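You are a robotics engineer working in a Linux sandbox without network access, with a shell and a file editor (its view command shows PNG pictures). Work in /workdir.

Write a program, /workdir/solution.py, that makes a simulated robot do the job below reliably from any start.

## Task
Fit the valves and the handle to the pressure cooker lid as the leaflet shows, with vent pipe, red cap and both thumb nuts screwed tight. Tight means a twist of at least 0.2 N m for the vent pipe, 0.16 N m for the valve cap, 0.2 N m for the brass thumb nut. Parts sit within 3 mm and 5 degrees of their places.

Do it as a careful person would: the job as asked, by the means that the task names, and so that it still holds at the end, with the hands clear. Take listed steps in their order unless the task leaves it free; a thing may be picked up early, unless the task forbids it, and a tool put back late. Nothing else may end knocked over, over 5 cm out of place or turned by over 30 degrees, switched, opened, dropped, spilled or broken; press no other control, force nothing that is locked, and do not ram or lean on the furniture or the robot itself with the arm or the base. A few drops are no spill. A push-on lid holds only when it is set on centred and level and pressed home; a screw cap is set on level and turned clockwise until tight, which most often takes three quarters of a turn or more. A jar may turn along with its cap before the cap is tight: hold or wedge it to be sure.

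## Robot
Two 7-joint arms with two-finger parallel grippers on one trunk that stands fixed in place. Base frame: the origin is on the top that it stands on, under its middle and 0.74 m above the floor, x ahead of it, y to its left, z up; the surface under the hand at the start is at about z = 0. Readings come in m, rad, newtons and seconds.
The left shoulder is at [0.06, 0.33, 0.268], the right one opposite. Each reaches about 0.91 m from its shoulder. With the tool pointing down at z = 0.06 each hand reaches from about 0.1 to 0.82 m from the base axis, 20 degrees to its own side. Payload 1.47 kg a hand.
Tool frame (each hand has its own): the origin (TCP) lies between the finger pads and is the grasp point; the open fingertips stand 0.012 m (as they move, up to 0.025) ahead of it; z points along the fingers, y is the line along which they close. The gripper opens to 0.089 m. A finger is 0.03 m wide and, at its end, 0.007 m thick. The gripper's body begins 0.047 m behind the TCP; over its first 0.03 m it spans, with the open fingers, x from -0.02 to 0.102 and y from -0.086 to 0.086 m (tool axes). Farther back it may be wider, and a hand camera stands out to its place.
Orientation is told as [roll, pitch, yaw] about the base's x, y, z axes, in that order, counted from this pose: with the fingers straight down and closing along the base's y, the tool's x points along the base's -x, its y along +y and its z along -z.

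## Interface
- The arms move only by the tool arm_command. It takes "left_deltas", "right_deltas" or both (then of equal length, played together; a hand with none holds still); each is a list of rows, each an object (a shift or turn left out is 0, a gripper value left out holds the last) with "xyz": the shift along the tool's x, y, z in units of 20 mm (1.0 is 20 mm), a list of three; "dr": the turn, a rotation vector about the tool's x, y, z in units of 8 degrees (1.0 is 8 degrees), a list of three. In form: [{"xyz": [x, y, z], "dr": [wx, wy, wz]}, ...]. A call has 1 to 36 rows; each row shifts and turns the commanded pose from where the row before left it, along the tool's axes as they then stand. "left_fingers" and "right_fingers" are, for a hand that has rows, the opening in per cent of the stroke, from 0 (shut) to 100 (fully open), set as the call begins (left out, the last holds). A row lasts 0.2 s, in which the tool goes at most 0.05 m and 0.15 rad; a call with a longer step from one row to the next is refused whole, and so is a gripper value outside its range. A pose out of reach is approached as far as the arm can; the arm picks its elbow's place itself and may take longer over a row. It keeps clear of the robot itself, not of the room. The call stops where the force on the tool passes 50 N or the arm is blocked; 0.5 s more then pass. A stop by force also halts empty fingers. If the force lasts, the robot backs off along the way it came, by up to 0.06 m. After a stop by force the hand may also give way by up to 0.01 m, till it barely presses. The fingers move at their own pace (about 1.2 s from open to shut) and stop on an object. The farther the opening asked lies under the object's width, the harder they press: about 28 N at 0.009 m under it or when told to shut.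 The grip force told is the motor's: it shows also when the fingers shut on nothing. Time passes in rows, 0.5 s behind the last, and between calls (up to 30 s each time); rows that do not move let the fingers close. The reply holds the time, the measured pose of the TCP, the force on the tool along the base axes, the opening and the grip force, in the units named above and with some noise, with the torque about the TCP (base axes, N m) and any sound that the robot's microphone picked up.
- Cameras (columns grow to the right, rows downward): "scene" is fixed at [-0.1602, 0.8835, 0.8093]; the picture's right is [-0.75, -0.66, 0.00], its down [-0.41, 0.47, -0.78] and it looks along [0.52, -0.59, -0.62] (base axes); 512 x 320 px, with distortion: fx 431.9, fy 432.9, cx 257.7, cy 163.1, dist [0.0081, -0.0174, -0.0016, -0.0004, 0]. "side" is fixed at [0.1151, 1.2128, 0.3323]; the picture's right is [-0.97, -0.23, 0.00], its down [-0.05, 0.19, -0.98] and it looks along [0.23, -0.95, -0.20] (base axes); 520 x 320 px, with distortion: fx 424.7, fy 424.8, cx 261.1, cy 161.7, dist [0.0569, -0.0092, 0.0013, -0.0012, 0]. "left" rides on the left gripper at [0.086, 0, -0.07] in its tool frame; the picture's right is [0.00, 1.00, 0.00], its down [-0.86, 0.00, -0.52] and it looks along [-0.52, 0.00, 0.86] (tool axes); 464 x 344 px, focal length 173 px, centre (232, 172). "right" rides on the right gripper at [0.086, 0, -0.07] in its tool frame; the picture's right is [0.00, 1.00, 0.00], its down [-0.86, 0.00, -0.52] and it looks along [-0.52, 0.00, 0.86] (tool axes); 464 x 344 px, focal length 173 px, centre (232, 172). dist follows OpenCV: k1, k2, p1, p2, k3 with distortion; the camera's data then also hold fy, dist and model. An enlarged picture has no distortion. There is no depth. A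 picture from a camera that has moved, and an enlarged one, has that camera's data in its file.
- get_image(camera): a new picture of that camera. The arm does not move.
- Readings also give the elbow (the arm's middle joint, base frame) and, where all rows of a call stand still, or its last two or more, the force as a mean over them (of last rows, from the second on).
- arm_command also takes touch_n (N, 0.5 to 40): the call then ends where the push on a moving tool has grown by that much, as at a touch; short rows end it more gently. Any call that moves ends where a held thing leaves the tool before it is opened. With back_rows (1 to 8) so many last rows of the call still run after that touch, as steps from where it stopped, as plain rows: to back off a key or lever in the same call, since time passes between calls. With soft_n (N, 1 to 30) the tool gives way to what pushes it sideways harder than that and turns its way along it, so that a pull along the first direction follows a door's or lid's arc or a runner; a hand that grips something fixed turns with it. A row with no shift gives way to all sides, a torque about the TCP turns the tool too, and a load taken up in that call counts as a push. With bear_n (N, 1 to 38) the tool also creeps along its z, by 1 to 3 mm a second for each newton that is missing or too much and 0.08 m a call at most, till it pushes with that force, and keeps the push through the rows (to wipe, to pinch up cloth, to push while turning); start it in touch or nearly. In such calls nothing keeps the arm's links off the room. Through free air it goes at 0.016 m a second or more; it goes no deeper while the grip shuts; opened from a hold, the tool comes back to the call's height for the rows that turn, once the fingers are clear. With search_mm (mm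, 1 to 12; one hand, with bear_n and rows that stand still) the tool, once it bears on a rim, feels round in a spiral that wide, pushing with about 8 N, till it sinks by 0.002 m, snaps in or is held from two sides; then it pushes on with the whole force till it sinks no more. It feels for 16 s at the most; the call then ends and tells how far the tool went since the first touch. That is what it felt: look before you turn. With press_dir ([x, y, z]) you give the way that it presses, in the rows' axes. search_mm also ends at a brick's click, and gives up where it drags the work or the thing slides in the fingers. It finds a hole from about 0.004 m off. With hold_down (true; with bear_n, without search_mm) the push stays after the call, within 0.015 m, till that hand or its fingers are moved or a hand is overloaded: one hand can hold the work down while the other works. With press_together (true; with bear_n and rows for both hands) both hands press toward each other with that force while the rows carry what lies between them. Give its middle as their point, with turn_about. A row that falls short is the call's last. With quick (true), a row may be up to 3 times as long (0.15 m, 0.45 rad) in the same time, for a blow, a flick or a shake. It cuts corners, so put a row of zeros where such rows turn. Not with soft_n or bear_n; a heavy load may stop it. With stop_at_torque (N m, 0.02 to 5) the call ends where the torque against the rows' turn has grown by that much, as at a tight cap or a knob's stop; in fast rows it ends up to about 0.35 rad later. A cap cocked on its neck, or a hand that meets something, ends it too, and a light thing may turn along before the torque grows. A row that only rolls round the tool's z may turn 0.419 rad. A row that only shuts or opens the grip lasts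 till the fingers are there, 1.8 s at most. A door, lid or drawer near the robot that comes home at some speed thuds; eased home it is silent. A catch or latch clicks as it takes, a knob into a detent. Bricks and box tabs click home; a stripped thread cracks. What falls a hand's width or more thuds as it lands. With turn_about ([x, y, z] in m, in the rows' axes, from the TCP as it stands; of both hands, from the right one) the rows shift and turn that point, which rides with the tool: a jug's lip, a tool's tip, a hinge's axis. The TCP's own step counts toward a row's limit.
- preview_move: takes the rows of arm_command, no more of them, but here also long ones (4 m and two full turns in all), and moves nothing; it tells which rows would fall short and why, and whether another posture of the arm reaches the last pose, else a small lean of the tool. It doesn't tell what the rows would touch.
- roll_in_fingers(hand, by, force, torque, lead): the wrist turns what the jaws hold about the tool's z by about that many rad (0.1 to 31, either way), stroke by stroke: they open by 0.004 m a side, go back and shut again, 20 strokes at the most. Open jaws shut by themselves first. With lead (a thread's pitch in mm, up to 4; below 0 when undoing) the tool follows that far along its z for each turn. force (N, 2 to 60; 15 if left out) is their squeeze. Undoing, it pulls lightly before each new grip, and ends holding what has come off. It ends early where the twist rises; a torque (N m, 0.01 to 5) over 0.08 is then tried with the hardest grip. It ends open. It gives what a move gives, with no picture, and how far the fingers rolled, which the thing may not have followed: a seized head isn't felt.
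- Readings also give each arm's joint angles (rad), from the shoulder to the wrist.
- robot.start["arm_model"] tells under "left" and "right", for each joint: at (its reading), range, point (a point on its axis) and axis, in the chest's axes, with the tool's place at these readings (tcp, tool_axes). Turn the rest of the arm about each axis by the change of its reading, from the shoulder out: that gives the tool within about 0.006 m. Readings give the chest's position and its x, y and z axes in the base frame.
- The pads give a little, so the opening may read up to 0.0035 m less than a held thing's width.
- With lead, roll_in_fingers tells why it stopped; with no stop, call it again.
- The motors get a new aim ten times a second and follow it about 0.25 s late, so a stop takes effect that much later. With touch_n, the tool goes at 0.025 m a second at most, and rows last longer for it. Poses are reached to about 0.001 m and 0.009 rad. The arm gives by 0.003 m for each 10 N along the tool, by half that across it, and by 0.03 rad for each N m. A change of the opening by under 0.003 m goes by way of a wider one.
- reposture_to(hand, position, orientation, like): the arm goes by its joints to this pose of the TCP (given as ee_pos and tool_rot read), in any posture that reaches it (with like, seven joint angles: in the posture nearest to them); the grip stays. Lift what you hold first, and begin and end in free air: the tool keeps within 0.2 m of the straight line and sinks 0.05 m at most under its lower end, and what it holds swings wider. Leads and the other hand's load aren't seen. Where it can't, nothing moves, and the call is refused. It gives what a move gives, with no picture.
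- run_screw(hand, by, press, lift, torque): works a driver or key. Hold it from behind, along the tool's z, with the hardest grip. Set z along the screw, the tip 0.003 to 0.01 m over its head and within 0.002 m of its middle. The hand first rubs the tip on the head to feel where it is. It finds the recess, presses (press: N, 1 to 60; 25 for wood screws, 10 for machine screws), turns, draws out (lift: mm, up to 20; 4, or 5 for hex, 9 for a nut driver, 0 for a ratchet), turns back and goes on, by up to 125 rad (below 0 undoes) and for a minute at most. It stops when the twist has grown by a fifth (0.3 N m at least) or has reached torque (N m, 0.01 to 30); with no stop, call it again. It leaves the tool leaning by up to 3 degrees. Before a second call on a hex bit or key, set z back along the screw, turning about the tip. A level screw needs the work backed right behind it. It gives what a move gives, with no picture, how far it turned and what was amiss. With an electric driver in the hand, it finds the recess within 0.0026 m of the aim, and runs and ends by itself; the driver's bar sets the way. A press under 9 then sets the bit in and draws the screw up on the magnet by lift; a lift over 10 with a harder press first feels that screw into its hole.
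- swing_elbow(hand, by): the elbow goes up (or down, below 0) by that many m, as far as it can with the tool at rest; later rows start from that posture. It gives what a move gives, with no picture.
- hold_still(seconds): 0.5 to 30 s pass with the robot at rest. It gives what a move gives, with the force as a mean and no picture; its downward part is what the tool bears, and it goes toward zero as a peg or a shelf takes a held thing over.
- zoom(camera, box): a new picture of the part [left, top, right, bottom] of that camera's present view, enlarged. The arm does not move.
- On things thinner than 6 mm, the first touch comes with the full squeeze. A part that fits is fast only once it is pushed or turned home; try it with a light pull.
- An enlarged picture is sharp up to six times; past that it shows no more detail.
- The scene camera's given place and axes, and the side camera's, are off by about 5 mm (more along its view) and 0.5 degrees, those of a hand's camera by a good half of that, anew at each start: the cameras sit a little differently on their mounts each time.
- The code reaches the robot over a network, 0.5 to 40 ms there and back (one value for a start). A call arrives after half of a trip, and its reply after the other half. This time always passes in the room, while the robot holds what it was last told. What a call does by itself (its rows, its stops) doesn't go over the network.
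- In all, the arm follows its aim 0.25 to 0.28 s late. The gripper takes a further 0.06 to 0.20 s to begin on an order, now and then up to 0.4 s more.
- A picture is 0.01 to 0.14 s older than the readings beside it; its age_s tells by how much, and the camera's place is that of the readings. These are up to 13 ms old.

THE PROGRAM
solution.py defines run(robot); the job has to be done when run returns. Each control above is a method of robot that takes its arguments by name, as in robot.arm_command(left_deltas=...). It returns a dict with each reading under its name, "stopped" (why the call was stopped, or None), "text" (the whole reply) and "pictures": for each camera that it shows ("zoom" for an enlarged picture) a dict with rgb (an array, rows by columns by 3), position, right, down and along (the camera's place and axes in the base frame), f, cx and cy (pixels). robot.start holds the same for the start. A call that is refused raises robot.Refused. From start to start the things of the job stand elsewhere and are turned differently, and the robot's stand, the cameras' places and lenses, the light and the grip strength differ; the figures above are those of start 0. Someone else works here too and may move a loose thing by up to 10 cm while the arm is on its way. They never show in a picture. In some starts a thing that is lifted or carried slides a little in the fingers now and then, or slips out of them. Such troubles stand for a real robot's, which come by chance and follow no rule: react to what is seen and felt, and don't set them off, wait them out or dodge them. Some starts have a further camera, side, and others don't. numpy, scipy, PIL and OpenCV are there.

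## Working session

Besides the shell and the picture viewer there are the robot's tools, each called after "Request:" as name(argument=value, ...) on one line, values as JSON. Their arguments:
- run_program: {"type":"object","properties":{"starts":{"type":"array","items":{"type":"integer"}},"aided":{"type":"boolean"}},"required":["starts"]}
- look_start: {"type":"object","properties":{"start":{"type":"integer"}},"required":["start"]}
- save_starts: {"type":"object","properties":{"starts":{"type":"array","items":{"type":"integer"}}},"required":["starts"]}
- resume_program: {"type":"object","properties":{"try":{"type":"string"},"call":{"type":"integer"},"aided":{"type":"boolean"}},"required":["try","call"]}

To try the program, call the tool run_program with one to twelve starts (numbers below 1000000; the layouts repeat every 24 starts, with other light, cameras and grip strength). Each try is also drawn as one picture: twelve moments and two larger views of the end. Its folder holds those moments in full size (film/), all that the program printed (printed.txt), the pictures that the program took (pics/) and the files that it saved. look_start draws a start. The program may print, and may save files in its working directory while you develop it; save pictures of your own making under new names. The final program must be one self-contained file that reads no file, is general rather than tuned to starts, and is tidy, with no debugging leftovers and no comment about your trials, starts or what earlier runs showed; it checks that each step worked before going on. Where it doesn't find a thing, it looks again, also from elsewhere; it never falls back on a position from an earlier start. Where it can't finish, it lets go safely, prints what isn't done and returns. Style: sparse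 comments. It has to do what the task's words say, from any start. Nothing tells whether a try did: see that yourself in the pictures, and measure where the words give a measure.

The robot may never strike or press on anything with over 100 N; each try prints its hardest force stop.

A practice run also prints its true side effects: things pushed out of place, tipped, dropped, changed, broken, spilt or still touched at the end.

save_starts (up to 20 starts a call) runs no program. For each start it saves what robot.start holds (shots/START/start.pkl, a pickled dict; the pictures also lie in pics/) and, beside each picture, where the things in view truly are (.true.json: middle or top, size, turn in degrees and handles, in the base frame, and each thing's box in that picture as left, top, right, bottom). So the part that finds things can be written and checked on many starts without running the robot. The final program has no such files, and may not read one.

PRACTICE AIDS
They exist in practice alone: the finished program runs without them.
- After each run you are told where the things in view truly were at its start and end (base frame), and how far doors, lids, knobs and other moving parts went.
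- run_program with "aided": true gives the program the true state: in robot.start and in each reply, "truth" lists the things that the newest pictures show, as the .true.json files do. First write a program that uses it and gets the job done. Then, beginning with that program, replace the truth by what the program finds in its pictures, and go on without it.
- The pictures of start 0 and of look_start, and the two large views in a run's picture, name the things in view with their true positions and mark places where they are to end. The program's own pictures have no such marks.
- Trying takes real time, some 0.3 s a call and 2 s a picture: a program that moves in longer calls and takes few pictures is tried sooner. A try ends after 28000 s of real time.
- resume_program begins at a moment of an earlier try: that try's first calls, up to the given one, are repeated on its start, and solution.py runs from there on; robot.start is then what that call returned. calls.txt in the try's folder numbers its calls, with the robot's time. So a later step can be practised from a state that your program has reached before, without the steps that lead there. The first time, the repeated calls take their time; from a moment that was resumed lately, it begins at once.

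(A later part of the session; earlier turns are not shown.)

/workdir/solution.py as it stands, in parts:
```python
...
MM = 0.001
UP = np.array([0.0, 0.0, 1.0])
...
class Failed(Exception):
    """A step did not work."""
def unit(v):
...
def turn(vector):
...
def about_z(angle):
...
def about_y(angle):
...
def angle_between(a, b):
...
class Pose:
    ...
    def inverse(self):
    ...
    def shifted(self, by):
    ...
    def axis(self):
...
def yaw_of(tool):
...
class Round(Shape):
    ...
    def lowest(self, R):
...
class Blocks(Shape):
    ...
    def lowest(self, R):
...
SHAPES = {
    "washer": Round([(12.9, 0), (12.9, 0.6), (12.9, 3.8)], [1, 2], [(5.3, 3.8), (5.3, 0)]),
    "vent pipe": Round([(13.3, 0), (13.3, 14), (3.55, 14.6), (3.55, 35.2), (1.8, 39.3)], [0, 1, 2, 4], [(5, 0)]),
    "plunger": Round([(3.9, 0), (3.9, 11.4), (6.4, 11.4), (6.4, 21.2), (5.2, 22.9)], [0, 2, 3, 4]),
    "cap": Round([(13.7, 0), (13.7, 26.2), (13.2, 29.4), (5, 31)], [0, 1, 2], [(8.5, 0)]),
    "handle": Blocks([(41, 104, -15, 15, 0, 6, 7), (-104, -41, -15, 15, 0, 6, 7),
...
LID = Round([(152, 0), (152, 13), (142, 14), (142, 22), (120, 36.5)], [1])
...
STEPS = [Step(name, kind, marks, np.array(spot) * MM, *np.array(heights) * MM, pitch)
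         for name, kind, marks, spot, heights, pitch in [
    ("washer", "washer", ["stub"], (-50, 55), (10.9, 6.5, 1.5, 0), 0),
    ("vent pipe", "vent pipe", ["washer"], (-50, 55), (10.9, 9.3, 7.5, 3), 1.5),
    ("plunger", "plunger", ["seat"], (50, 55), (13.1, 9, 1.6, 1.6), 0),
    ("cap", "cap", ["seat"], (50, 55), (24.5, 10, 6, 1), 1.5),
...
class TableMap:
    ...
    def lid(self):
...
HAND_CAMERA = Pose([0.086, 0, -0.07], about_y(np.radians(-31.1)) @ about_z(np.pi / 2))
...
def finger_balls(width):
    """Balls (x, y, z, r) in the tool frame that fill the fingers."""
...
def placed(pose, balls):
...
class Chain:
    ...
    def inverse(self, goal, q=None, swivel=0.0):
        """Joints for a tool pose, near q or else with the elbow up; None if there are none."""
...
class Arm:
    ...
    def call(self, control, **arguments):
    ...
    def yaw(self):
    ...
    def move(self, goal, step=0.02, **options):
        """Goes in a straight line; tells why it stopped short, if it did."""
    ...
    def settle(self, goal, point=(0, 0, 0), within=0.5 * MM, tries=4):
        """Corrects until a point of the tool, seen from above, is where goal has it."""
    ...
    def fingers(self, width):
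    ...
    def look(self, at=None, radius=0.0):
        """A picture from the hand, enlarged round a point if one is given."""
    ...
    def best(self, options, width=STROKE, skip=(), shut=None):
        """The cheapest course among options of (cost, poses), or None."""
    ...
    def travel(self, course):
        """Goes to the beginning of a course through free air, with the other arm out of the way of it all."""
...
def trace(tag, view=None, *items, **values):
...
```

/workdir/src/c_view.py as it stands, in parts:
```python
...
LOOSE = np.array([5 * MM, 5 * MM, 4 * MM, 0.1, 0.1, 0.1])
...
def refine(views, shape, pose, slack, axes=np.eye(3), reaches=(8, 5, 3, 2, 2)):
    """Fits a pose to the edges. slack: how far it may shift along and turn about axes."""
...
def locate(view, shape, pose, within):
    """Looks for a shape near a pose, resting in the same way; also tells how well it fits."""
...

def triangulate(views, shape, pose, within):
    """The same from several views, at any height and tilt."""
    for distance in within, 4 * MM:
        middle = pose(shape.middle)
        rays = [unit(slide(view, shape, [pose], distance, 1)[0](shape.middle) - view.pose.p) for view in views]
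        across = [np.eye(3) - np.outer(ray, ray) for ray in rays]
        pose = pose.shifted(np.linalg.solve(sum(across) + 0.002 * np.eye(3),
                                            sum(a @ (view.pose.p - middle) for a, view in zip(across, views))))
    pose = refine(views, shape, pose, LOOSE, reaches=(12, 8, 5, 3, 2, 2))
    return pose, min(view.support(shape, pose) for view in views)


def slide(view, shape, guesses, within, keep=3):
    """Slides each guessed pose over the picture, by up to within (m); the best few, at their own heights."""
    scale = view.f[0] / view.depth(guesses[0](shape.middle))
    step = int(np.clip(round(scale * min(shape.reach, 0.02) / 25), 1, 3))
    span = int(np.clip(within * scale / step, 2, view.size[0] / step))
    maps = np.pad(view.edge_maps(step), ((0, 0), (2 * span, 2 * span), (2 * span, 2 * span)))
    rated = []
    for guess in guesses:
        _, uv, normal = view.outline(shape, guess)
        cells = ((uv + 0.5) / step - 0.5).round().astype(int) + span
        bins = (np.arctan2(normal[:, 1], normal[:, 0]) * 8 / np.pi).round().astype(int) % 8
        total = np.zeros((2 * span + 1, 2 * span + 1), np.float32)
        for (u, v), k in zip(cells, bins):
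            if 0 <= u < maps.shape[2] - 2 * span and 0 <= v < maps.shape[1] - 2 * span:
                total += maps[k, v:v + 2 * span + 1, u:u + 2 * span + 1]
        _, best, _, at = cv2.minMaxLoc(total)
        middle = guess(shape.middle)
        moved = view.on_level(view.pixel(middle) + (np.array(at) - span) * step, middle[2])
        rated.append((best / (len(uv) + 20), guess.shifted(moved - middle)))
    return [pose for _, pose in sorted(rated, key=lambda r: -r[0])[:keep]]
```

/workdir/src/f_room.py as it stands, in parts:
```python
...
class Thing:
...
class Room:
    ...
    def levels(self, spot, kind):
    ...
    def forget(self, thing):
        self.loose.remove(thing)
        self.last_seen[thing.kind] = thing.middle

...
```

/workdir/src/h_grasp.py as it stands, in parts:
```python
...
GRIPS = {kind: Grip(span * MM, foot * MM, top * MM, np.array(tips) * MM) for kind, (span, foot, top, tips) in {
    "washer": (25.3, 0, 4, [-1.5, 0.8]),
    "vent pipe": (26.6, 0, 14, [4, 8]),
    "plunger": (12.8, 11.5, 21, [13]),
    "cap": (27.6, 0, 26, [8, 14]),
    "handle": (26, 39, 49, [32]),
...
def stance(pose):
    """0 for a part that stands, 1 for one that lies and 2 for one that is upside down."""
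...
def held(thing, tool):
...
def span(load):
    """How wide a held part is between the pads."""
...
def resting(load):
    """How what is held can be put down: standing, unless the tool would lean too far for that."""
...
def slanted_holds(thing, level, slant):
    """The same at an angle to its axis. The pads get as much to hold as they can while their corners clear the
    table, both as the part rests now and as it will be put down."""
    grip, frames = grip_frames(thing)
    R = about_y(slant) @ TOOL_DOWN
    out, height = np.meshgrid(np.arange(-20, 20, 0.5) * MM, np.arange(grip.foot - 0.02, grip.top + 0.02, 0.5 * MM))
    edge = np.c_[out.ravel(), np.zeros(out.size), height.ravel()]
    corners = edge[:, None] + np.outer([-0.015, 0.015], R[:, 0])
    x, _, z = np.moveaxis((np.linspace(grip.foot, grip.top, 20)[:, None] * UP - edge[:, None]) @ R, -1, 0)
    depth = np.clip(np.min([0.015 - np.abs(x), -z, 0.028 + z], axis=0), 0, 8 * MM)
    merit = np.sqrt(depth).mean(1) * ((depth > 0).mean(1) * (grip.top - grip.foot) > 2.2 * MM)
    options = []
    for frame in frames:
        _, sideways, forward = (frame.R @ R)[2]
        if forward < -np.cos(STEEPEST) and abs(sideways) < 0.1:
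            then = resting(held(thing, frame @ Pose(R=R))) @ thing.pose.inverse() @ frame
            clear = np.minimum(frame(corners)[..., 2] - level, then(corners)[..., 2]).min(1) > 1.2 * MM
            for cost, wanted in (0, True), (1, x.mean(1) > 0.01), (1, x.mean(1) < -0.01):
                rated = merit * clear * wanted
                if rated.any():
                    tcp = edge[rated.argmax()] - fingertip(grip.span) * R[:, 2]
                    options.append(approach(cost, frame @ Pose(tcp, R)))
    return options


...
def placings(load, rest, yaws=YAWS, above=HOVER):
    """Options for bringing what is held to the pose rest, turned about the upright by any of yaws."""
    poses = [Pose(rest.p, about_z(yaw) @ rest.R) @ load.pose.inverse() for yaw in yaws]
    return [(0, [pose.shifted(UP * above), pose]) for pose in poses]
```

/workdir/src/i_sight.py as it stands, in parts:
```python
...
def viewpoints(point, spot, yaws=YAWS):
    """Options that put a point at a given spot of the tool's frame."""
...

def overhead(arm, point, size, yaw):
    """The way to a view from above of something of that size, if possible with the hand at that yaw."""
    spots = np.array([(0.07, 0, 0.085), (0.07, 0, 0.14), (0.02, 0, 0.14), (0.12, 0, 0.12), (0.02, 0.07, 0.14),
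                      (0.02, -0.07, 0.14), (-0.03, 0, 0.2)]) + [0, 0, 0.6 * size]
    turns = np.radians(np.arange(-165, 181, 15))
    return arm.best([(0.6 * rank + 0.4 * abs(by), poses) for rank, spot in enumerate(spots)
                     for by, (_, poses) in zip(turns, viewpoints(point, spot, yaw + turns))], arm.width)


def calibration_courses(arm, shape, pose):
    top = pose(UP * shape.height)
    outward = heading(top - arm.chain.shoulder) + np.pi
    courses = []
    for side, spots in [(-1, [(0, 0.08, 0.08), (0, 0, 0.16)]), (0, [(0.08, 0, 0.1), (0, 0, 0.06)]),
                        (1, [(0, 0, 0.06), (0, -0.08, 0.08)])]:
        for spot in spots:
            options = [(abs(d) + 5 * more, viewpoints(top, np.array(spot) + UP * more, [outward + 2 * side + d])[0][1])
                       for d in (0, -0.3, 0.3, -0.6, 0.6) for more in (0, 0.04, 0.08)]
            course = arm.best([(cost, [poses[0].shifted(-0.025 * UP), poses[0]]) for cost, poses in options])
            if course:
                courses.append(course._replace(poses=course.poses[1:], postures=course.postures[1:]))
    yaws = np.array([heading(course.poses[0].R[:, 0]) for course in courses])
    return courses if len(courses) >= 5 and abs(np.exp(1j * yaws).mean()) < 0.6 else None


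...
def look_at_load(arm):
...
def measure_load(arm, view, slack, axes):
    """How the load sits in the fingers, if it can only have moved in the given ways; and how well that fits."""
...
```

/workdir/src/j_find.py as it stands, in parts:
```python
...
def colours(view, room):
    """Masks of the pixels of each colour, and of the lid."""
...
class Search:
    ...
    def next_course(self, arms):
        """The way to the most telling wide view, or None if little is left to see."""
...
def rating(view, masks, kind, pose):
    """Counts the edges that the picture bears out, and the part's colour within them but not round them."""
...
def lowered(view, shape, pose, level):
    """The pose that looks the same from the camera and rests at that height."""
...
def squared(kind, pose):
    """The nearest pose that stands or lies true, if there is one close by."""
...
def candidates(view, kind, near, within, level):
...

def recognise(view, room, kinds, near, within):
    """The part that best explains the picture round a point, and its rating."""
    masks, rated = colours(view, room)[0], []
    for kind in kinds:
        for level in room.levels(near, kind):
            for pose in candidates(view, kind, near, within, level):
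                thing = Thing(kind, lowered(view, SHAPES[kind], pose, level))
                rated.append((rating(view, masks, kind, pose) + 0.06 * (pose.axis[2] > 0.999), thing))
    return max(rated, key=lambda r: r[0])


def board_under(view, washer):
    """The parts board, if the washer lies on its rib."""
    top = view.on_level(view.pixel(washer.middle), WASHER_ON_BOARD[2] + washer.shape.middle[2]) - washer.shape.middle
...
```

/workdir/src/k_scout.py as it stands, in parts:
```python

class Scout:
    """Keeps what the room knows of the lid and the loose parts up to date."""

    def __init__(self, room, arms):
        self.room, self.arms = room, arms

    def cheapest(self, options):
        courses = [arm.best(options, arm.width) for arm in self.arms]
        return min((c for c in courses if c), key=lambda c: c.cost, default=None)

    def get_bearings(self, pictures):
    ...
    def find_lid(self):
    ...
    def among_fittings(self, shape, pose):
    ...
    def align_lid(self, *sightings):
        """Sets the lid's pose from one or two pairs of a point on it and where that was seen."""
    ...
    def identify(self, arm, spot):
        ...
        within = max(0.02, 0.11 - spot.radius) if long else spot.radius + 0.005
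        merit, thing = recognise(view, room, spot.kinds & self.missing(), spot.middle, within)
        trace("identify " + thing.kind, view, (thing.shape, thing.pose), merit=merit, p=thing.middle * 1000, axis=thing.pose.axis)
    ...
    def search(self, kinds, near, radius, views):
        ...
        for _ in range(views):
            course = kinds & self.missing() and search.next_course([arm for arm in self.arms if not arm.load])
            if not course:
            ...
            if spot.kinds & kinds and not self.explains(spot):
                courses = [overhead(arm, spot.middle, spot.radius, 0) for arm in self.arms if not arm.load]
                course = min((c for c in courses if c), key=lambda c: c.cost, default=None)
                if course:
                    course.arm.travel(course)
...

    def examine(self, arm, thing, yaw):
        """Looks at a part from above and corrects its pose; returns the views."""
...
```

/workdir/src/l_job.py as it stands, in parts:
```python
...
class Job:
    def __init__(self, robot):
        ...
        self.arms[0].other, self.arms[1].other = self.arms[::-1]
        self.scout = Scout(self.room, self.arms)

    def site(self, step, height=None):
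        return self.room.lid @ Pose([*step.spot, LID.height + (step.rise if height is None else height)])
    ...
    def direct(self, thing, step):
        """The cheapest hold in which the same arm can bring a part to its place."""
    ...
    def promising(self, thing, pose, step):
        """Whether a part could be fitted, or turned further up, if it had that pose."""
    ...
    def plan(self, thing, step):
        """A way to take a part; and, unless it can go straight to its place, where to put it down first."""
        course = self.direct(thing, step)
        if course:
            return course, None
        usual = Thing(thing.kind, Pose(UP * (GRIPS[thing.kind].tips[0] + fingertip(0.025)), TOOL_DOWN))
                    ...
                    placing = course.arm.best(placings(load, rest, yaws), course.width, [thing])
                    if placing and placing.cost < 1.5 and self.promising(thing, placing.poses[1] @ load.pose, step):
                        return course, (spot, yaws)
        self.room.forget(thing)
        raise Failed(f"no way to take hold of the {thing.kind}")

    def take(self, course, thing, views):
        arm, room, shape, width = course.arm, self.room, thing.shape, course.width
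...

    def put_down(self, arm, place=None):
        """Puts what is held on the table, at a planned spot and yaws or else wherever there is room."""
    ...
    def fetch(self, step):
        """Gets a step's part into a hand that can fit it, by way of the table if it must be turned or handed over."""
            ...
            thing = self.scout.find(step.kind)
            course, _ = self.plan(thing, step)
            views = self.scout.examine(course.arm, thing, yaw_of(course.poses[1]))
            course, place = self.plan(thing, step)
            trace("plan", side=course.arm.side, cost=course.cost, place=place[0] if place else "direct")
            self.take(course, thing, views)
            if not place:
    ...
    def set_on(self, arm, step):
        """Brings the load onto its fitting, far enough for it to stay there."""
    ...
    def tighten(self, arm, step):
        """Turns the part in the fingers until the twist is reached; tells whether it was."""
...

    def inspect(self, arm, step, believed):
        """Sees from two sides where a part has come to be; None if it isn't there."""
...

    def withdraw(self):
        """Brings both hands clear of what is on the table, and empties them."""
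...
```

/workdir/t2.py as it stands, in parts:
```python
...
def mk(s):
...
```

View /workdir/m.png

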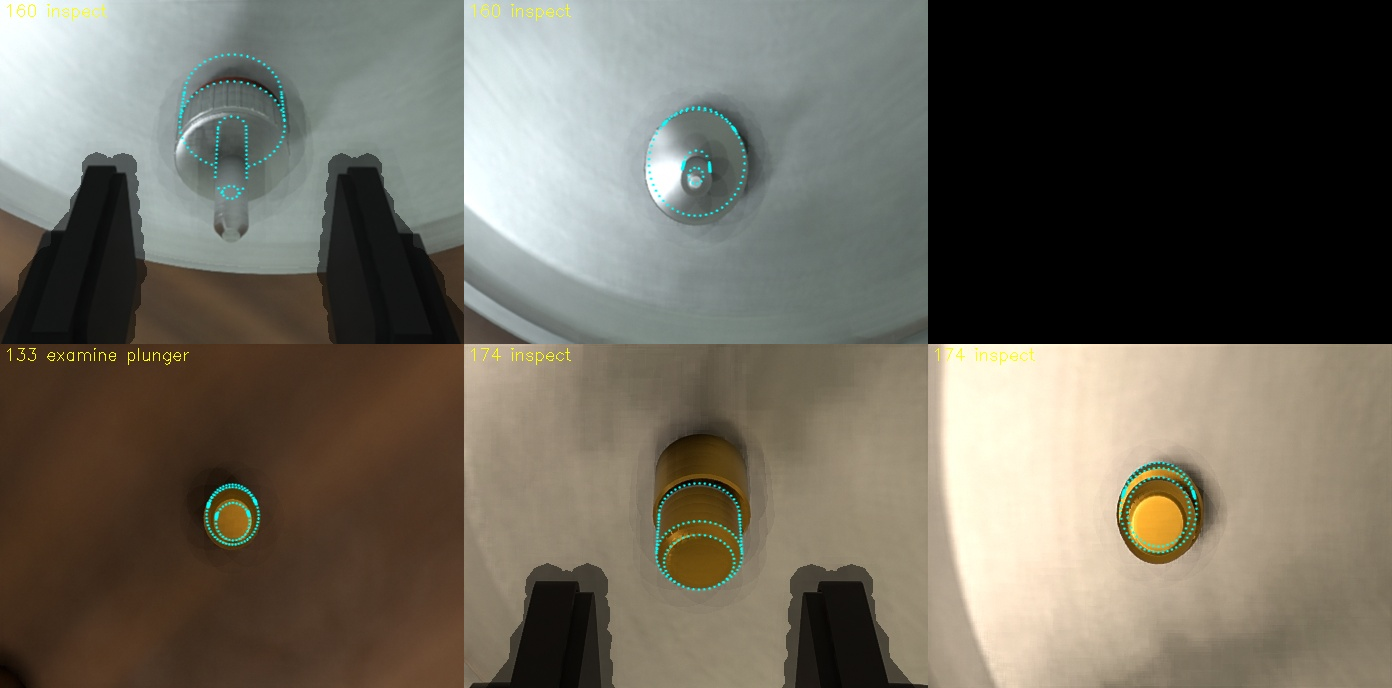

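```bash
cd /workdir; python3 - <<'E'
s=open('src/c_view.py').read()
a=s.index('def triangulate('); b=s.index('def slide(')
s=s[:a]+'''def triangulate(views, shape, pose, within):
    """The pose near a given one, at any height and tilt, that fits several views."""
    middle = pose(shape.middle)
    rays = [unit(slide(view, shape, [pose], within, 1)[0](shape.middle) - view.pose.p) for view in views]
    across = [np.eye(3) - np.outer(ray, ray) for ray in rays]
    shift = np.linalg.solve(sum(across) + 0.002 * np.eye(3), sum(a @ (v.pose.p - middle) for a, v in zip(across, views)))
    return refine(views, shape, pose.shifted(shift), LOOSE)


'''+s[b:]
open('src/c_view.py','w').write(s)

s=open('src/i_sight.py').read()
a=s.index('def overhead('); b=s.index('def calibration_courses(')
s=s[:a]+'''def view_course(arm, point, size, yaw, unlike=()):
    """The way to a slanting view of something of that size, from another side than the given views and if possible
    with the hand at that yaw."""
    spots = np.array([(0.06, 0.07, 0.08), (0.06, -0.07, 0.08), (0, 0, 0.09), (0.06, 0.09, 0.14), (0.06, -0.09, 0.14),
                      (-0.02, 0, 0.15), (-0.06, 0, 0.2)]) + [0, 0, 0.6 * size]
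    options = []
    for (rank, spot), by in product(enumerate(spots), np.radians(np.arange(-165, 181, 15))):
        [(_, [pose])] = viewpoints(point, spot, [yaw + by])
        if all(angle_between(pose(HAND_CAMERA.p) - point, view.pose.p - point) > 0.55 for view in unlike):
            options.append((0.3 * rank + 0.5 * abs(by), [pose]))
    return arm.best(options, arm.width)


def two_views(arms, point, size, yaw):
    """Close pictures of something from two sides, as far as one of the arms can get there."""
    courses = [view_course(arm, point, size, yaw) for arm in arms]
    course, views = min(filter(None, courses), key=lambda c: c.cost, default=None), []
    while course:
        course.arm.travel(course)
        views.append(course.arm.look(point, size + 0.02))
        course = len(views) < 2 and view_course(course.arm, point, size, course.arm.yaw, views)
    return views


'''+s[b:]
open('src/i_sight.py','w').write(s)

s=open('src/j_find.py').read()
a=s.index('def recognise('); b=s.index('def board_under(')
s=s[:a]+'''def recognise(views, room, kinds, near, within):
    """The part that best explains one or two pictures round a point, and its rating."""
    masks, rated = [colours(view, room)[0] for view in views], []
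    for kind, view in product(kinds, views):
        shape = SHAPES[kind]
        for level in room.levels(near, kind):
            for pose in candidates(view, kind, near, within, level):
                rest = lowered(view, shape, pose, level)
                if len(views) > 1:
                    pose = squared(kind, triangulate(views, shape, rest, 0.012))
                    aloft = pose.p[2] + shape.lowest(pose.R) - room.level(pose(shape.middle))
                    rest = pose if aloft > 4 * MM else pose.shifted(-aloft * UP)
                    pose = pose if aloft > -4 * MM else rest
                merit = np.mean([rating(v, mask, kind, pose) for v, mask in zip(views, masks)])
                rated.append((merit + 0.06 * (pose.axis[2] > 0.999), Thing(kind, rest)))
    return max(rated, key=lambda r: r[0])


'''+s[b:]
open('src/j_find.py','w').write(s)

s=open('src/k_scout.py').read()
s=s.replace("recognise(view, room, spot.kinds","recognise([view], room, spot.kinds")
s=s.replace('''                courses = [overhead(arm, spot.middle, spot.radius, 0) for arm in self.arms if not arm.load]
                course = min((c for c in courses if c), key=lambda c: c.cost, default=None)
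''','''                courses = [view_course(arm, spot.middle, spot.radius, arm.yaw) for arm in self.arms]
                course = min(filter(None, courses), key=lambda c: c.cost, default=None)
''')
s=s.replace("search.next_course([arm for arm in self.arms if not arm.load])","search.next_course(self.arms)")
s=s.replace("return min((c for c in courses if c), key","return min(filter(None, courses), key")
a=s.index('    def examine(')
s=s[:a]+'''    def examine(self, thing, arms, yaw):
        """Looks at a part from close by and corrects its pose."""
        views = two_views(arms, thing.middle, thing.shape.reach + 0.005, yaw)
        if not views:
            return
        merit, seen = recognise(views, self.room, [thing.kind], thing.middle, 0.02)
        trace("examine " + thing.kind, views[0], (seen.shape, seen.pose), merit=merit, d=(seen.middle - thing.middle) * 1000, axis=seen.pose.axis, views=len(views))
        trace("examine", views[-1], (seen.shape, seen.pose))
        if merit < 0.8:
            self.room.forget(thing)
            raise Failed(f"the {thing.kind} is not where it was")
        thing.pose = seen.pose

    def inspect(self, step, believed, arms, yaw):
        """Sees from two sides where a part that was left on its fitting has come to be; None if it isn't there."""
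        shape, _ = self.among_fittings(SHAPES[step.kind], self.room.lid.inverse() @ believed)
        views = two_views(arms, believed(shape.middle), SHAPES[step.kind].reach, yaw)
        if len(views) < 2:
            raise Failed(f"no good view of the {step.name}")
        rated = []
        for lift in np.arange(0, step.meets - step.rise + 2 * MM, 3 * MM):
            guess = believed.shifted(UP * lift)
            for start in [guess] + [locate(view, shape, guess, 4 * MM)[0] for view in views]:
                fit = refine(views, shape, start, LOOSE)
                merit = np.mean([view.support(shape, fit) for view in views])
                rated.append((merit + 0.08 * is_home(step, self.room.lid, fit), fit))
        merit, seen = max(rated, key=lambda r: r[0])
        trace("inspect", views[0], (shape, seen), merit=merit, p=(self.room.lid.inverse()(seen.p) - [*step.spot, LID.height]) * 1000, tilt=np.degrees(angle_between(seen.axis, UP)), other=max([m for m, f in rated if abs(f.p[2] - seen.p[2]) > 2.5 * MM], default=0))
        trace("inspect", views[1], (shape, seen))
        return seen if merit > 0.45 else None
'''
s=s.replace('''

class Scout:''','''

def is_home(step, lid, pose):
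    off = lid.inverse()(pose.p) - [*step.spot, LID.height + step.rise]
    return abs(off[2]) < 2.5 * MM and np.hypot(*off[:2]) < 0.01 and angle_between(pose.axis, UP) < np.radians(5)


class Scout:''')
open('src/k_scout.py','w').write(s)

s=open('src/h_grasp.py').read()
s=s.replace('''            clear = np.minimum(frame(corners)[..., 2] - level, then(corners)[..., 2]).min(1) > 1.2 * MM
''','''            drop = 8 * MM * (stance(then) == 1)
            clear = np.minimum(frame(corners)[..., 2] - level, then(corners)[..., 2] + drop).min(1) > 1.2 * MM
''')
s=s.replace('''    return [(0, [pose.shifted(UP * above), pose]) for pose in poses]
''','''    lift = max(0, 1.2 * MM - poses[0](np.array([[x, 0, 0.0255] for x in (-0.015, 0.015)]))[:, 2].min())
    return [(0, [pose.shifted(UP * above), pose.shifted(UP * lift)]) for pose in poses]
''')
open('src/h_grasp.py','w').write(s)

s=open('src/l_job.py').read()
s=s.replace('''        self.scout = Scout(self.room, self.arms)
''','''        self.scout = Scout(self.room, self.arms)
        self.left_on, self.tight = None, False  # a part left on its fitting, in the lid's frame, and not yet approved
''')
s=s.replace('''                    if placing and placing.cost < 1.5 and self.promising(thing, placing.poses[1] @ load.pose, step):
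                        return course, (spot, yaws)
''','''                    if placing and placing.cost < 1.5:
                        if self.promising(thing, Pose(rest.p, placing.poses[1].R @ load.pose.R), step):
                            return course, (spot, yaws)
''')
a=s.index('    def take('); b=s.index('    def put_down(')
s=s[:a]+'''    def grasp(self, course, thing):
        arm, shape, width = course.arm, thing.shape, course.width
        arm.fingers(min(width, arm.width))
        arm.travel(course)
        arm.fingers(width)
        tips = placed(course.poses[1], finger_balls(round(width, 3)))[:, 2].min()
        rise = max(0, thing.pose(shape.corners)[:, 2].max() - tips) + 0.004
        if arm.move(course.poses[1].shifted(UP * (rise + 0.006)), touch_n=5):
            raise Failed(f"the hand met something above the {thing.kind}")
        view = arm.look(thing.middle, shape.reach + 0.012)
        seen, support = locate(view, shape, thing.pose, 0.006)
        trace("take " + thing.kind, view, (shape, seen), support=support, d=(seen(shape.middle) - thing.middle) * 1000, p=seen(shape.middle) * 1000)
        if support < 0.4:
            self.room.forget(thing)
            raise Failed(f"the {thing.kind} is not where it was")
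        thing.pose, goal = seen, seen @ thing.pose.inverse() @ course.poses[1]
        arm.move(goal.shifted(UP * rise))
        arm.settle(goal.shifted(UP * rise), within=0.8 * MM)
        if arm.move(goal, step=0.004, touch_n=4) and arm.pose.p[2] > goal.p[2] + 1.5 * MM:
            raise Failed(f"the fingers met something beside the {thing.kind}")
        arm.settle(goal, within=0.7 * MM, tries=2)
        arm.fingers(0)
        load = held(thing, goal)
        if abs(arm.width - span(load)) > 0.003:
            arm.fingers(width)
            raise Failed(f"the fingers did not close on the {thing.kind}")
        load.pose.p += arm.pose.inverse()(goal.p) * [1, 0, 1]
        return load

    def take(self, course, thing):
        arm = course.arm
        arm.load = self.grasp(course, thing)
        self.room.loose.remove(thing)
        arm.load.pose, _ = measure_load(arm, look_at_load(arm), [2 * MM, 2 * MM, 0, 0, 0, 0], np.eye(3))
        arm.lift()

'''+s[b:]
s=s.replace('''            course, _ = self.plan(thing, step)
            views = self.scout.examine(course.arm, thing, yaw_of(course.poses[1]))
''','''            course = self.direct(thing, step)
            self.scout.examine(thing, [course.arm] if course else self.arms, yaw_of(course.poses[1]) if course else 0)
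''')
s=s.replace("self.take(course, thing, views)","self.take(course, thing)")
a=s.index('    def inspect('); b=s.index('    def withdraw(')
s=s[:a]+'''    def take_off(self, step, pose):
        """Takes a part that is not home off its fitting again."""
        thing = Thing(step.kind, pose)
        course = self.direct(thing, step)
        if not course:
            raise Failed(f"the {step.name} can't be taken off again")
        arm, load = course.arm, self.grasp(course, thing)
        for _ in range(4 if step.pitch else 0):
            arm.call("roll_in_fingers", hand=arm.side, by=-31, force=30, lead=-step.pitch)
            if arm.width < span(load) + 0.003:
                break
        if arm.width < span(load) + 0.003:
            arm.load, self.left_on = load, None
        arm.lift()

    def fit(self, step):
        room, arms = self.room, [arm for arm in self.arms if arm.calibrated]
        if not self.left_on:
            arm = self.fetch(step)
            self.set_on(arm, step)
            now, arm.load, self.tight, arms = arm.pose @ arm.load.pose, None, False, [arm]
            self.left_on = room.lid.inverse() @ Pose([*now.p[:2], LID.height + step.rise], now.R)
            self.tight = not step.pitch or self.tighten(arm, step)
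            arm.fingers(GRIPS[step.kind].span + 0.013)
            arm.lift()
        for _ in range(2):
            seen = self.scout.inspect(step, room.lid @ self.left_on, arms, arms[0].yaw)
            if seen and is_home(step, room.lid, seen) and self.tight:
                room.on_lid[step.name], self.left_on = (SHAPES[step.kind], room.lid.inverse() @ self.site(step)), None
                return self.scout.align_lid((room.on_lid[step.name][1].p, seen.p))
            self.scout.find_lid()
            self.left_on = room.lid.inverse() @ self.site(step)
        if seen:
            self.take_off(step, seen)
        else:
            room.last_seen[step.kind], self.left_on = self.site(step).p, None
        raise Failed(f"the {step.name} is not home")

'''+s[b:]
open('src/l_job.py','w').write(s)
s=open('src/f_room.py').read()
s=s.replace('''        self.loose.remove(thing)
        self.last_seen''','''        self.loose = [other for other in self.loose if other is not thing]
        self.last_seen''')
open('src/f_room.py','w').write(s)
s=open('t.py').read().replace("overhead(","view_course(")
open('t.py','w').write(s)
E
python3 build.py; cat > t3.py <<'E'
from t2 import *
import builtins
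src=open('solution.py').read()
import ast,symtable
names={n.id for n in ast.walk(ast.parse(src)) if isinstance(n,ast.Name) and isinstance(n.ctx,ast.Load)}
defs={n.id for n in ast.walk(ast.parse(src)) if isinstance(n,ast.Name) and not isinstance(n.ctx,ast.Load)}|{n.arg for n in ast.walk(ast.parse(src)) if isinstance(n,ast.arg)}
print('undefined',names-defs-set(globals())-set(dir(builtins)))
job,room,arms=mk(9)
for kind,R in [('plunger',about_y(np.pi)),('plunger',about_y(np.pi/2)),('cap',about_y(np.pi)),('weight',about_y(np.pi/2)),('nut',about_y(np.pi/2)),('vent pipe',about_y(np.pi/2)),('handle',turn([np.pi/2,0,0])),('handle',turn([np.pi,0,0]))]:
    th=[t for t in room.loose if t.kind==kind][0]; step=[s for s in STEPS if s.kind==kind][0]; old=th.pose
    th.pose=Pose([0.35,-0.5,-th.shape.lowest(R)],about_z(1)@R); out=[]; t0=time.time()
    for k in range(4):
        try: c,place=job.plan(th,step)
        except Failed as e: out.append(str(e)); room.loose.append(th); break
        if not place: out.append('direct'); break
        load=held(th,c.poses[1]); rest=resting(load).shifted(place[0]); p=c.arm.best(placings(load,rest,place[1]),c.width,[th])
        th.pose=Pose(rest.p,p.poses[1].R@load.pose.R); out.append(f"{c.arm.side} lean {np.degrees(angle_between(c.poses[1].axis,-UP)):.0f}/{np.degrees(angle_between(p.poses[1].axis,-UP)):.0f} -> stance {stance(th.pose)} at {place[0][:2]}")
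    print(kind,out,round(time.time()-t0)); th.pose=old
E
python3 t3.py
```

```text
2008 lines
undefined {'mapped', 'raised', 'traceback', 'refusal', 'solution', 'errors', 'setback'}
plunger ['left lean 50/40 -> stance 1 at [ 0.36 -0.38]', 'right lean 40/50 -> stance 0 at [ 0.54 -0.32]', 'direct'] 5
plunger ['right lean 40/50 -> stance 0 at [ 0.52 -0.34]', 'direct'] 4
cap ['left lean 50/40 -> stance 1 at [ 0.36 -0.38]', 'right lean 40/50 -> stance 0 at [ 0.54 -0.32]', 'direct'] 7
weight ['right lean 40/50 -> stance 0 at [ 0.5  -0.34]', 'direct'] 3
nut ['right lean 40/50 -> stance 0 at [ 0.54 -0.32]', 'direct'] 3
vent pipe ['right lean 40/50 -> stance 0 at [ 0.5  -0.34]', 'direct'] 3
handle ['right lean 40/50 -> stance 0 at [0.16 0.22]', 'direct'] 0
handle ['left lean 50/40 -> stance 1 at [ 0.12 -0.24]', 'left lean 40/50 -> stance 0 at [ 0.12 -0.24]', 'direct'] 2
```

```bash
cd /workdir; ls; wc -l src/*.py solution.py
```

```text
a.txt
b.txt
base.py
build.py
cand0.pkl
cand1.pkl
dev.py
fits.py
fix2.pkl
hooks.py
k_job_old.py
kin.py
lg.sh
m.png
m2.png
ma.png
mb.png
meas.py
meas2.py
meas3.py
mont.py
mount2.pkl
pics
runs
sh.pkl
shots
show.py
solution.py
src
start0
t.py
t1.py
t2.py
t3.py
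t_route.py
v0.py
x1.py
x2.py
x3.py
    85 src/a_geom.py
   182 src/b_shapes.py
   186 src/c_view.py
    88 src/d_table.py
   120 src/e_body.py
   111 src/f_room.py
   284 src/g_arm.py
   115 src/h_grasp.py
   105 src/i_sight.py
   192 src/j_find.py
   188 src/k_scout.py
   295 src/l_job.py
  2007 solution.py
  3958 total
```

```bash
cd /workdir; cat src/l_job.py
```

```text
# ---------------------------------------------------------------- the job

class Job:
    def __init__(self, robot):
        self.room, readings = Room(), dict(robot.start)
        self.arms = [Arm(robot, side, self.room, readings) for side in ("left", "right")]
        self.arms[0].other, self.arms[1].other = self.arms[::-1]
        self.scout = Scout(self.room, self.arms)
        self.left_on, self.tight = None, False  # a part left on its fitting, in the lid's frame, and not yet approved

    def site(self, step, height=None):
        return self.room.lid @ Pose([*step.spot, LID.height + (step.rise if height is None else height)])

    @staticmethod
    def hold_course(arm, thing, options):
        width = span(held(thing, options[0][1][1]))
        for penalty, spare in (0, 0.016), (1.5, 0.008):
            course = arm.best(options, width + spare, [thing], width - 0.006)
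            if course:
                return course._replace(cost=course.cost + penalty)
        return None

    def site_course(self, arm, step, load):
        yaws = (0, np.pi) if step.kind == "handle" else YAWS
        options = placings(load, self.site(step, step.rise + 0.003), yaws, step.meets - step.rise + 0.027)
        return arm.best(options, span(load) + 0.008, step.marks)

    def direct(self, thing, step):
        """The cheapest hold in which the same arm can bring a part to its place."""
        rated, options = [], stance(thing.pose) == 0 and axial_holds(thing)
        for arm in self.arms:
            course = options and arm.calibrated and self.hold_course(arm, thing, options)
            onward = course and self.site_course(arm, step, held(thing, course.poses[1]))
            if onward:
                rated.append((course.cost + onward.cost + 2 * arm.whim(), course))
        return min(rated, key=lambda r: r[0])[1] if rated else None

    def indirect(self, thing, righting):
        groups = other_holds(thing, self.room.level(thing.middle), righting)
        courses = [self.hold_course(arm, thing, options) for arm in self.arms for options in groups]
        return sorted(filter(None, courses), key=lambda course: course.cost)

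    def promising(self, thing, pose, step):
        """Whether a part could be fitted, or turned further up, if it had that pose."""
        true, thing.pose = thing.pose, pose
        found = self.indirect(thing, True) if stance(pose) else self.direct(thing, step)
        thing.pose = true
        return bool(found)

    def plan(self, thing, step):
        """A way to take a part; and, unless it can go straight to its place, where to put it down first."""
        course = self.direct(thing, step)
        if course:
            return course, None
        usual = Thing(thing.kind, Pose(UP * (GRIPS[thing.kind].tips[0] + fingertip(0.025)), TOOL_DOWN))
        fitters = [arm.chain.shoulder for arm in self.arms if arm.calibrated and self.site_course(arm, step, usual)]
        if not fitters:
            raise Failed(f"the place for the {step.name} is out of reach")
        spots = self.room.free_spots((thing.middle + self.site(step).p) / 2, thing.shape.reach, fitters, [thing])
        for righting in (True, False) if stance(thing.pose) else (False,):
            courses = self.indirect(thing, righting)[:4]
            for spot, course in product(spots, courses):
                load = held(thing, course.poses[1])
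                rest = resting(load).shifted(spot)
                for yaws in YAWS[::2, None] if stance(rest) == 1 or thing.kind == "handle" else [YAWS]:
                    placing = course.arm.best(placings(load, rest, yaws), course.width, [thing])
                    if placing and placing.cost < 1.5:
                        if self.promising(thing, Pose(rest.p, placing.poses[1].R @ load.pose.R), step):
                            return course, (spot, yaws)
        self.room.forget(thing)
        raise Failed(f"no way to take hold of the {thing.kind}")

    def grasp(self, course, thing):
        arm, shape, width = course.arm, thing.shape, course.width
        arm.fingers(min(width, arm.width))
        arm.travel(course)
        arm.fingers(width)
        tips = placed(course.poses[1], finger_balls(round(width, 3)))[:, 2].min()
        rise = max(0, thing.pose(shape.corners)[:, 2].max() - tips) + 0.004
        if arm.move(course.poses[1].shifted(UP * (rise + 0.006)), touch_n=5):
            raise Failed(f"the hand met something above the {thing.kind}")
        view = arm.look(thing.middle, shape.reach + 0.012)
        seen, support = locate(view, shape, thing.pose, 0.006)
        trace("take " + thing.kind, view, (shape, seen), support=support, d=(seen(shape.middle) - thing.middle) * 1000, p=seen(shape.middle) * 1000)
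        if support < 0.4:
            self.room.forget(thing)
            raise Failed(f"the {thing.kind} is not where it was")
        thing.pose, goal = seen, seen @ thing.pose.inverse() @ course.poses[1]
        arm.move(goal.shifted(UP * rise))
        arm.settle(goal.shifted(UP * rise), within=0.8 * MM)
        if arm.move(goal, step=0.004, touch_n=4) and arm.pose.p[2] > goal.p[2] + 1.5 * MM:
            raise Failed(f"the fingers met something beside the {thing.kind}")
        arm.settle(goal, within=0.7 * MM, tries=2)
        arm.fingers(0)
        load = held(thing, goal)
        if abs(arm.width - span(load)) > 0.003:
            arm.fingers(width)
            raise Failed(f"the fingers did not close on the {thing.kind}")
        load.pose.p += arm.pose.inverse()(goal.p) * [1, 0, 1]
        return load

    def take(self, course, thing):
        arm = course.arm
        arm.load = self.grasp(course, thing)
        self.room.loose.remove(thing)
        arm.load.pose, _ = measure_load(arm, look_at_load(arm), [2 * MM, 2 * MM, 0, 0, 0, 0], np.eye(3))
        arm.lift()

    def put_down(self, arm, place=None):
        """Puts what is held on the table, at a planned spot and yaws or else wherever there is room."""
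        load, room = arm.load, self.room
        places = [(spot, YAWS) for spot in room.free_spots(arm.pose.p, load.shape.reach, [arm.chain.shoulder])]
        for spot, yaws in [place] * bool(place) + places:
            course = arm.best(placings(load, resting(load).shifted(spot), yaws), span(load) + 0.016)
            if course:
                break
        else:
            raise Failed(f"no room to put the {load.kind} down")
        arm.travel(course)
        follow_load(arm, look_at_load(arm))
        [(_, (_, goal))] = placings(load, resting(load).shifted(spot), [arm.yaw])
        arm.move(goal.shifted(0.012 * UP), touch_n=4)
        arm.move(goal.shifted(-0.005 * UP), step=0.001, touch_n=2)
        pose, arm.load = arm.pose @ load.pose, None
        room.loose.append(Thing(load.kind, pose.shifted(-UP * (pose.p[2] + load.shape.lowest(pose.R)))))
        arm.fingers(span(load) + 0.016)
        arm.lift()

    def fetch(self, step):
        """Gets a step's part into a hand that can fit it, by way of the table if it must be turned or handed over."""
        for _ in range(5):
            thing = self.scout.find(step.kind)
            course = self.direct(thing, step)
            self.scout.examine(thing, [course.arm] if course else self.arms, yaw_of(course.poses[1]) if course else 0)
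            course, place = self.plan(thing, step)
            trace("plan", side=course.arm.side, cost=course.cost, place=place[0] if place else "direct")
            self.take(course, thing)
            if not place:
                return course.arm
            self.put_down(course.arm, place)
        raise Failed(f"the {step.kind} can't be brought into a good hold")

    def aim(self, arm, step):
        """Looks at the load and its place; returns the tool's pose with the load home."""
        load, scout = arm.load, self.scout
        if len(step.marks) > 1:
            scout.align_lid(*[scout.sight(arm, name) for name in step.marks])
            view = look_at_load(arm)
        else:
            view = arm.look((arm.pose(load.middle) + self.site(step, step.meets).p) / 2, 0.038)
            scout.align_lid(scout.sight(arm, step.marks[0], view))
        if not follow_load(arm, view):
            raise Failed(f"the {step.kind} has slid in the fingers")
        site, now = self.site(step), arm.pose @ load.pose
        R = aligning(now.axis, UP) @ now.R
        if step.kind == "handle":
            R = site.R @ about_z(np.pi * (site.R[:, 0] @ now.R[:, 0] < 0))
        return Pose(site.p, R) @ load.pose.inverse()

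    def set_on(self, arm, step):
        """Brings the load onto its fitting, far enough for it to stay there."""
        load = arm.load
        course = self.site_course(arm, step, load)
        if not course:
            raise Failed(f"the place for the {step.name} is out of reach")
        arm.travel(course)

        def height():
            trace("height", part=(self.site(step, 0).inverse() @ arm.pose @ load.pose).p * 1000)
            return arm.pose(load.pose.p)[2] - LID.height

        for _ in range(4):
            goal = self.aim(arm, step)
            above = goal.shifted(UP * (step.meets - step.rise + 0.0025))
            arm.move(above)
            arm.settle(above, load.pose([[-0.085, 0, 0], [0.085, 0, 0]] if step.kind == "handle" else [0, 0, 0]))
            trace("above", part=(self.site(step, 0).inverse() @ arm.pose @ load.pose).p * 1000)
            arm.move(goal.shifted(-0.002 * UP), step=0.002, touch_n=3)
            if height() > step.sits + 1.5 * MM:
                arm.command([{}], bear_n=6)
            if height() > step.enters:
                arm.command([{}, {}], bear_n=10, search_mm=4)
            view = look_at_load(arm)
            load.pose, _ = measure_load(arm, view, [0, 0.5 * MM, 3 * MM, 0, 0.02, 0], view.tool.R)
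            if height() < step.enters:
                return
            arm.move(goal.shifted(UP * (step.meets - step.rise + 0.03)))
        raise Failed(f"the {step.kind} does not go onto its fitting")

    def tighten(self, arm, step):
        """Turns the part in the fingers until the twist is reached; tells whether it was."""
        lowest = arm.pose.p[2] - (step.sits - step.rise) + 1 * MM
        for _ in range(5):
            reply = arm.call("roll_in_fingers", hand=arm.side, by=31, force=15, torque=TWIST, lead=step.pitch)
            if reply["stopped"]:
                return "torque" in reply["stopped"]
            if arm.pose.p[2] < lowest - 1.5 * MM:
                arm.lift(lowest - arm.pose.p[2])
        return False

    def take_off(self, step, pose):
        """Takes a part that is not home off its fitting again."""
        thing = Thing(step.kind, pose)
        course = self.direct(thing, step)
        if not course:
            raise Failed(f"the {step.name} can't be taken off again")
        arm, load = course.arm, self.grasp(course, thing)
        for _ in range(4 if step.pitch else 0):
            arm.call("roll_in_fingers", hand=arm.side, by=-31, force=30, lead=-step.pitch)
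            if arm.width < span(load) + 0.003:
                break
        if arm.width < span(load) + 0.003:
            arm.load, self.left_on = load, None
        arm.lift()

    def fit(self, step):
        room, arms = self.room, [arm for arm in self.arms if arm.calibrated]
        if not self.left_on:
            arm = self.fetch(step)
            self.set_on(arm, step)
            now, arm.load, self.tight, arms = arm.pose @ arm.load.pose, None, False, [arm]
            self.left_on = room.lid.inverse() @ Pose([*now.p[:2], LID.height + step.rise], now.R)
            self.tight = not step.pitch or self.tighten(arm, step)
            arm.fingers(GRIPS[step.kind].span + 0.013)
            arm.lift()
        for _ in range(2):
            seen = self.scout.inspect(step, room.lid @ self.left_on, arms, arms[0].yaw)
            if seen and is_home(step, room.lid, seen) and self.tight:
                room.on_lid[step.name], self.left_on = (SHAPES[step.kind], room.lid.inverse() @ self.site(step)), None
                return self.scout.align_lid((room.on_lid[step.name][1].p, seen.p))
            self.scout.find_lid()
            self.left_on = room.lid.inverse() @ self.site(step)
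        if seen:
            self.take_off(step, seen)
        else:
            room.last_seen[step.kind], self.left_on = self.site(step).p, None
        raise Failed(f"the {step.name} is not home")

    def withdraw(self):
        """Brings both hands clear of what is on the table, and empties them."""
        for arm in self.arms:
            if self.room.gap_to_things(placed(arm.pose, finger_balls(round(arm.width, 3)))) < 0.04:
                arm.lift()
        for arm in self.arms:
            if arm.load:
                self.put_down(arm)

    def persist(self, action, *arguments, tries=7):
        """Repeats an action until it works, from a fresh look after each setback."""
        failure = None
        for attempt in range(tries):
            for arm in self.arms:
                arm.setbacks = attempt
            try:
                if failure:
                    self.withdraw()
                    self.scout.find_lid()
                return action(*arguments)
            except Failed as setback:
                failure = setback
                trace("SETBACK", why=str(setback))
        raise failure

    def prepare(self):
        for arm in self.arms:
            self.scout.calibrate(arm)
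        self.scout.search(set(SHAPES), self.room.lid.p, 0.48, 7)
        for arm in self.arms:
            self.scout.calibrate(arm)

    def stand_clear(self):
        self.withdraw()
        for arm in self.arms:
            arm.make_way(np.array([[*self.room.lid.p, 0.2]]))


def run(robot):
    job = Job(robot)
    try:
        job.scout.get_bearings(robot.start["pictures"])
        job.persist(job.scout.find_lid, tries=3)
        job.persist(job.prepare)
        for step in STEPS:
            trace("=====", step=step.name)
            job.persist(job.fit, step)
    except Failed as failure:
        left = ", ".join(step.name for step in STEPS if step.name not in job.room.on_lid)
        print(f"Not done: {left} ({failure}).")
    try:
        if job.room.lid:
            job.stand_clear()
    except Failed as failure:
        print(f"The hands are not clear: {failure}.")
```

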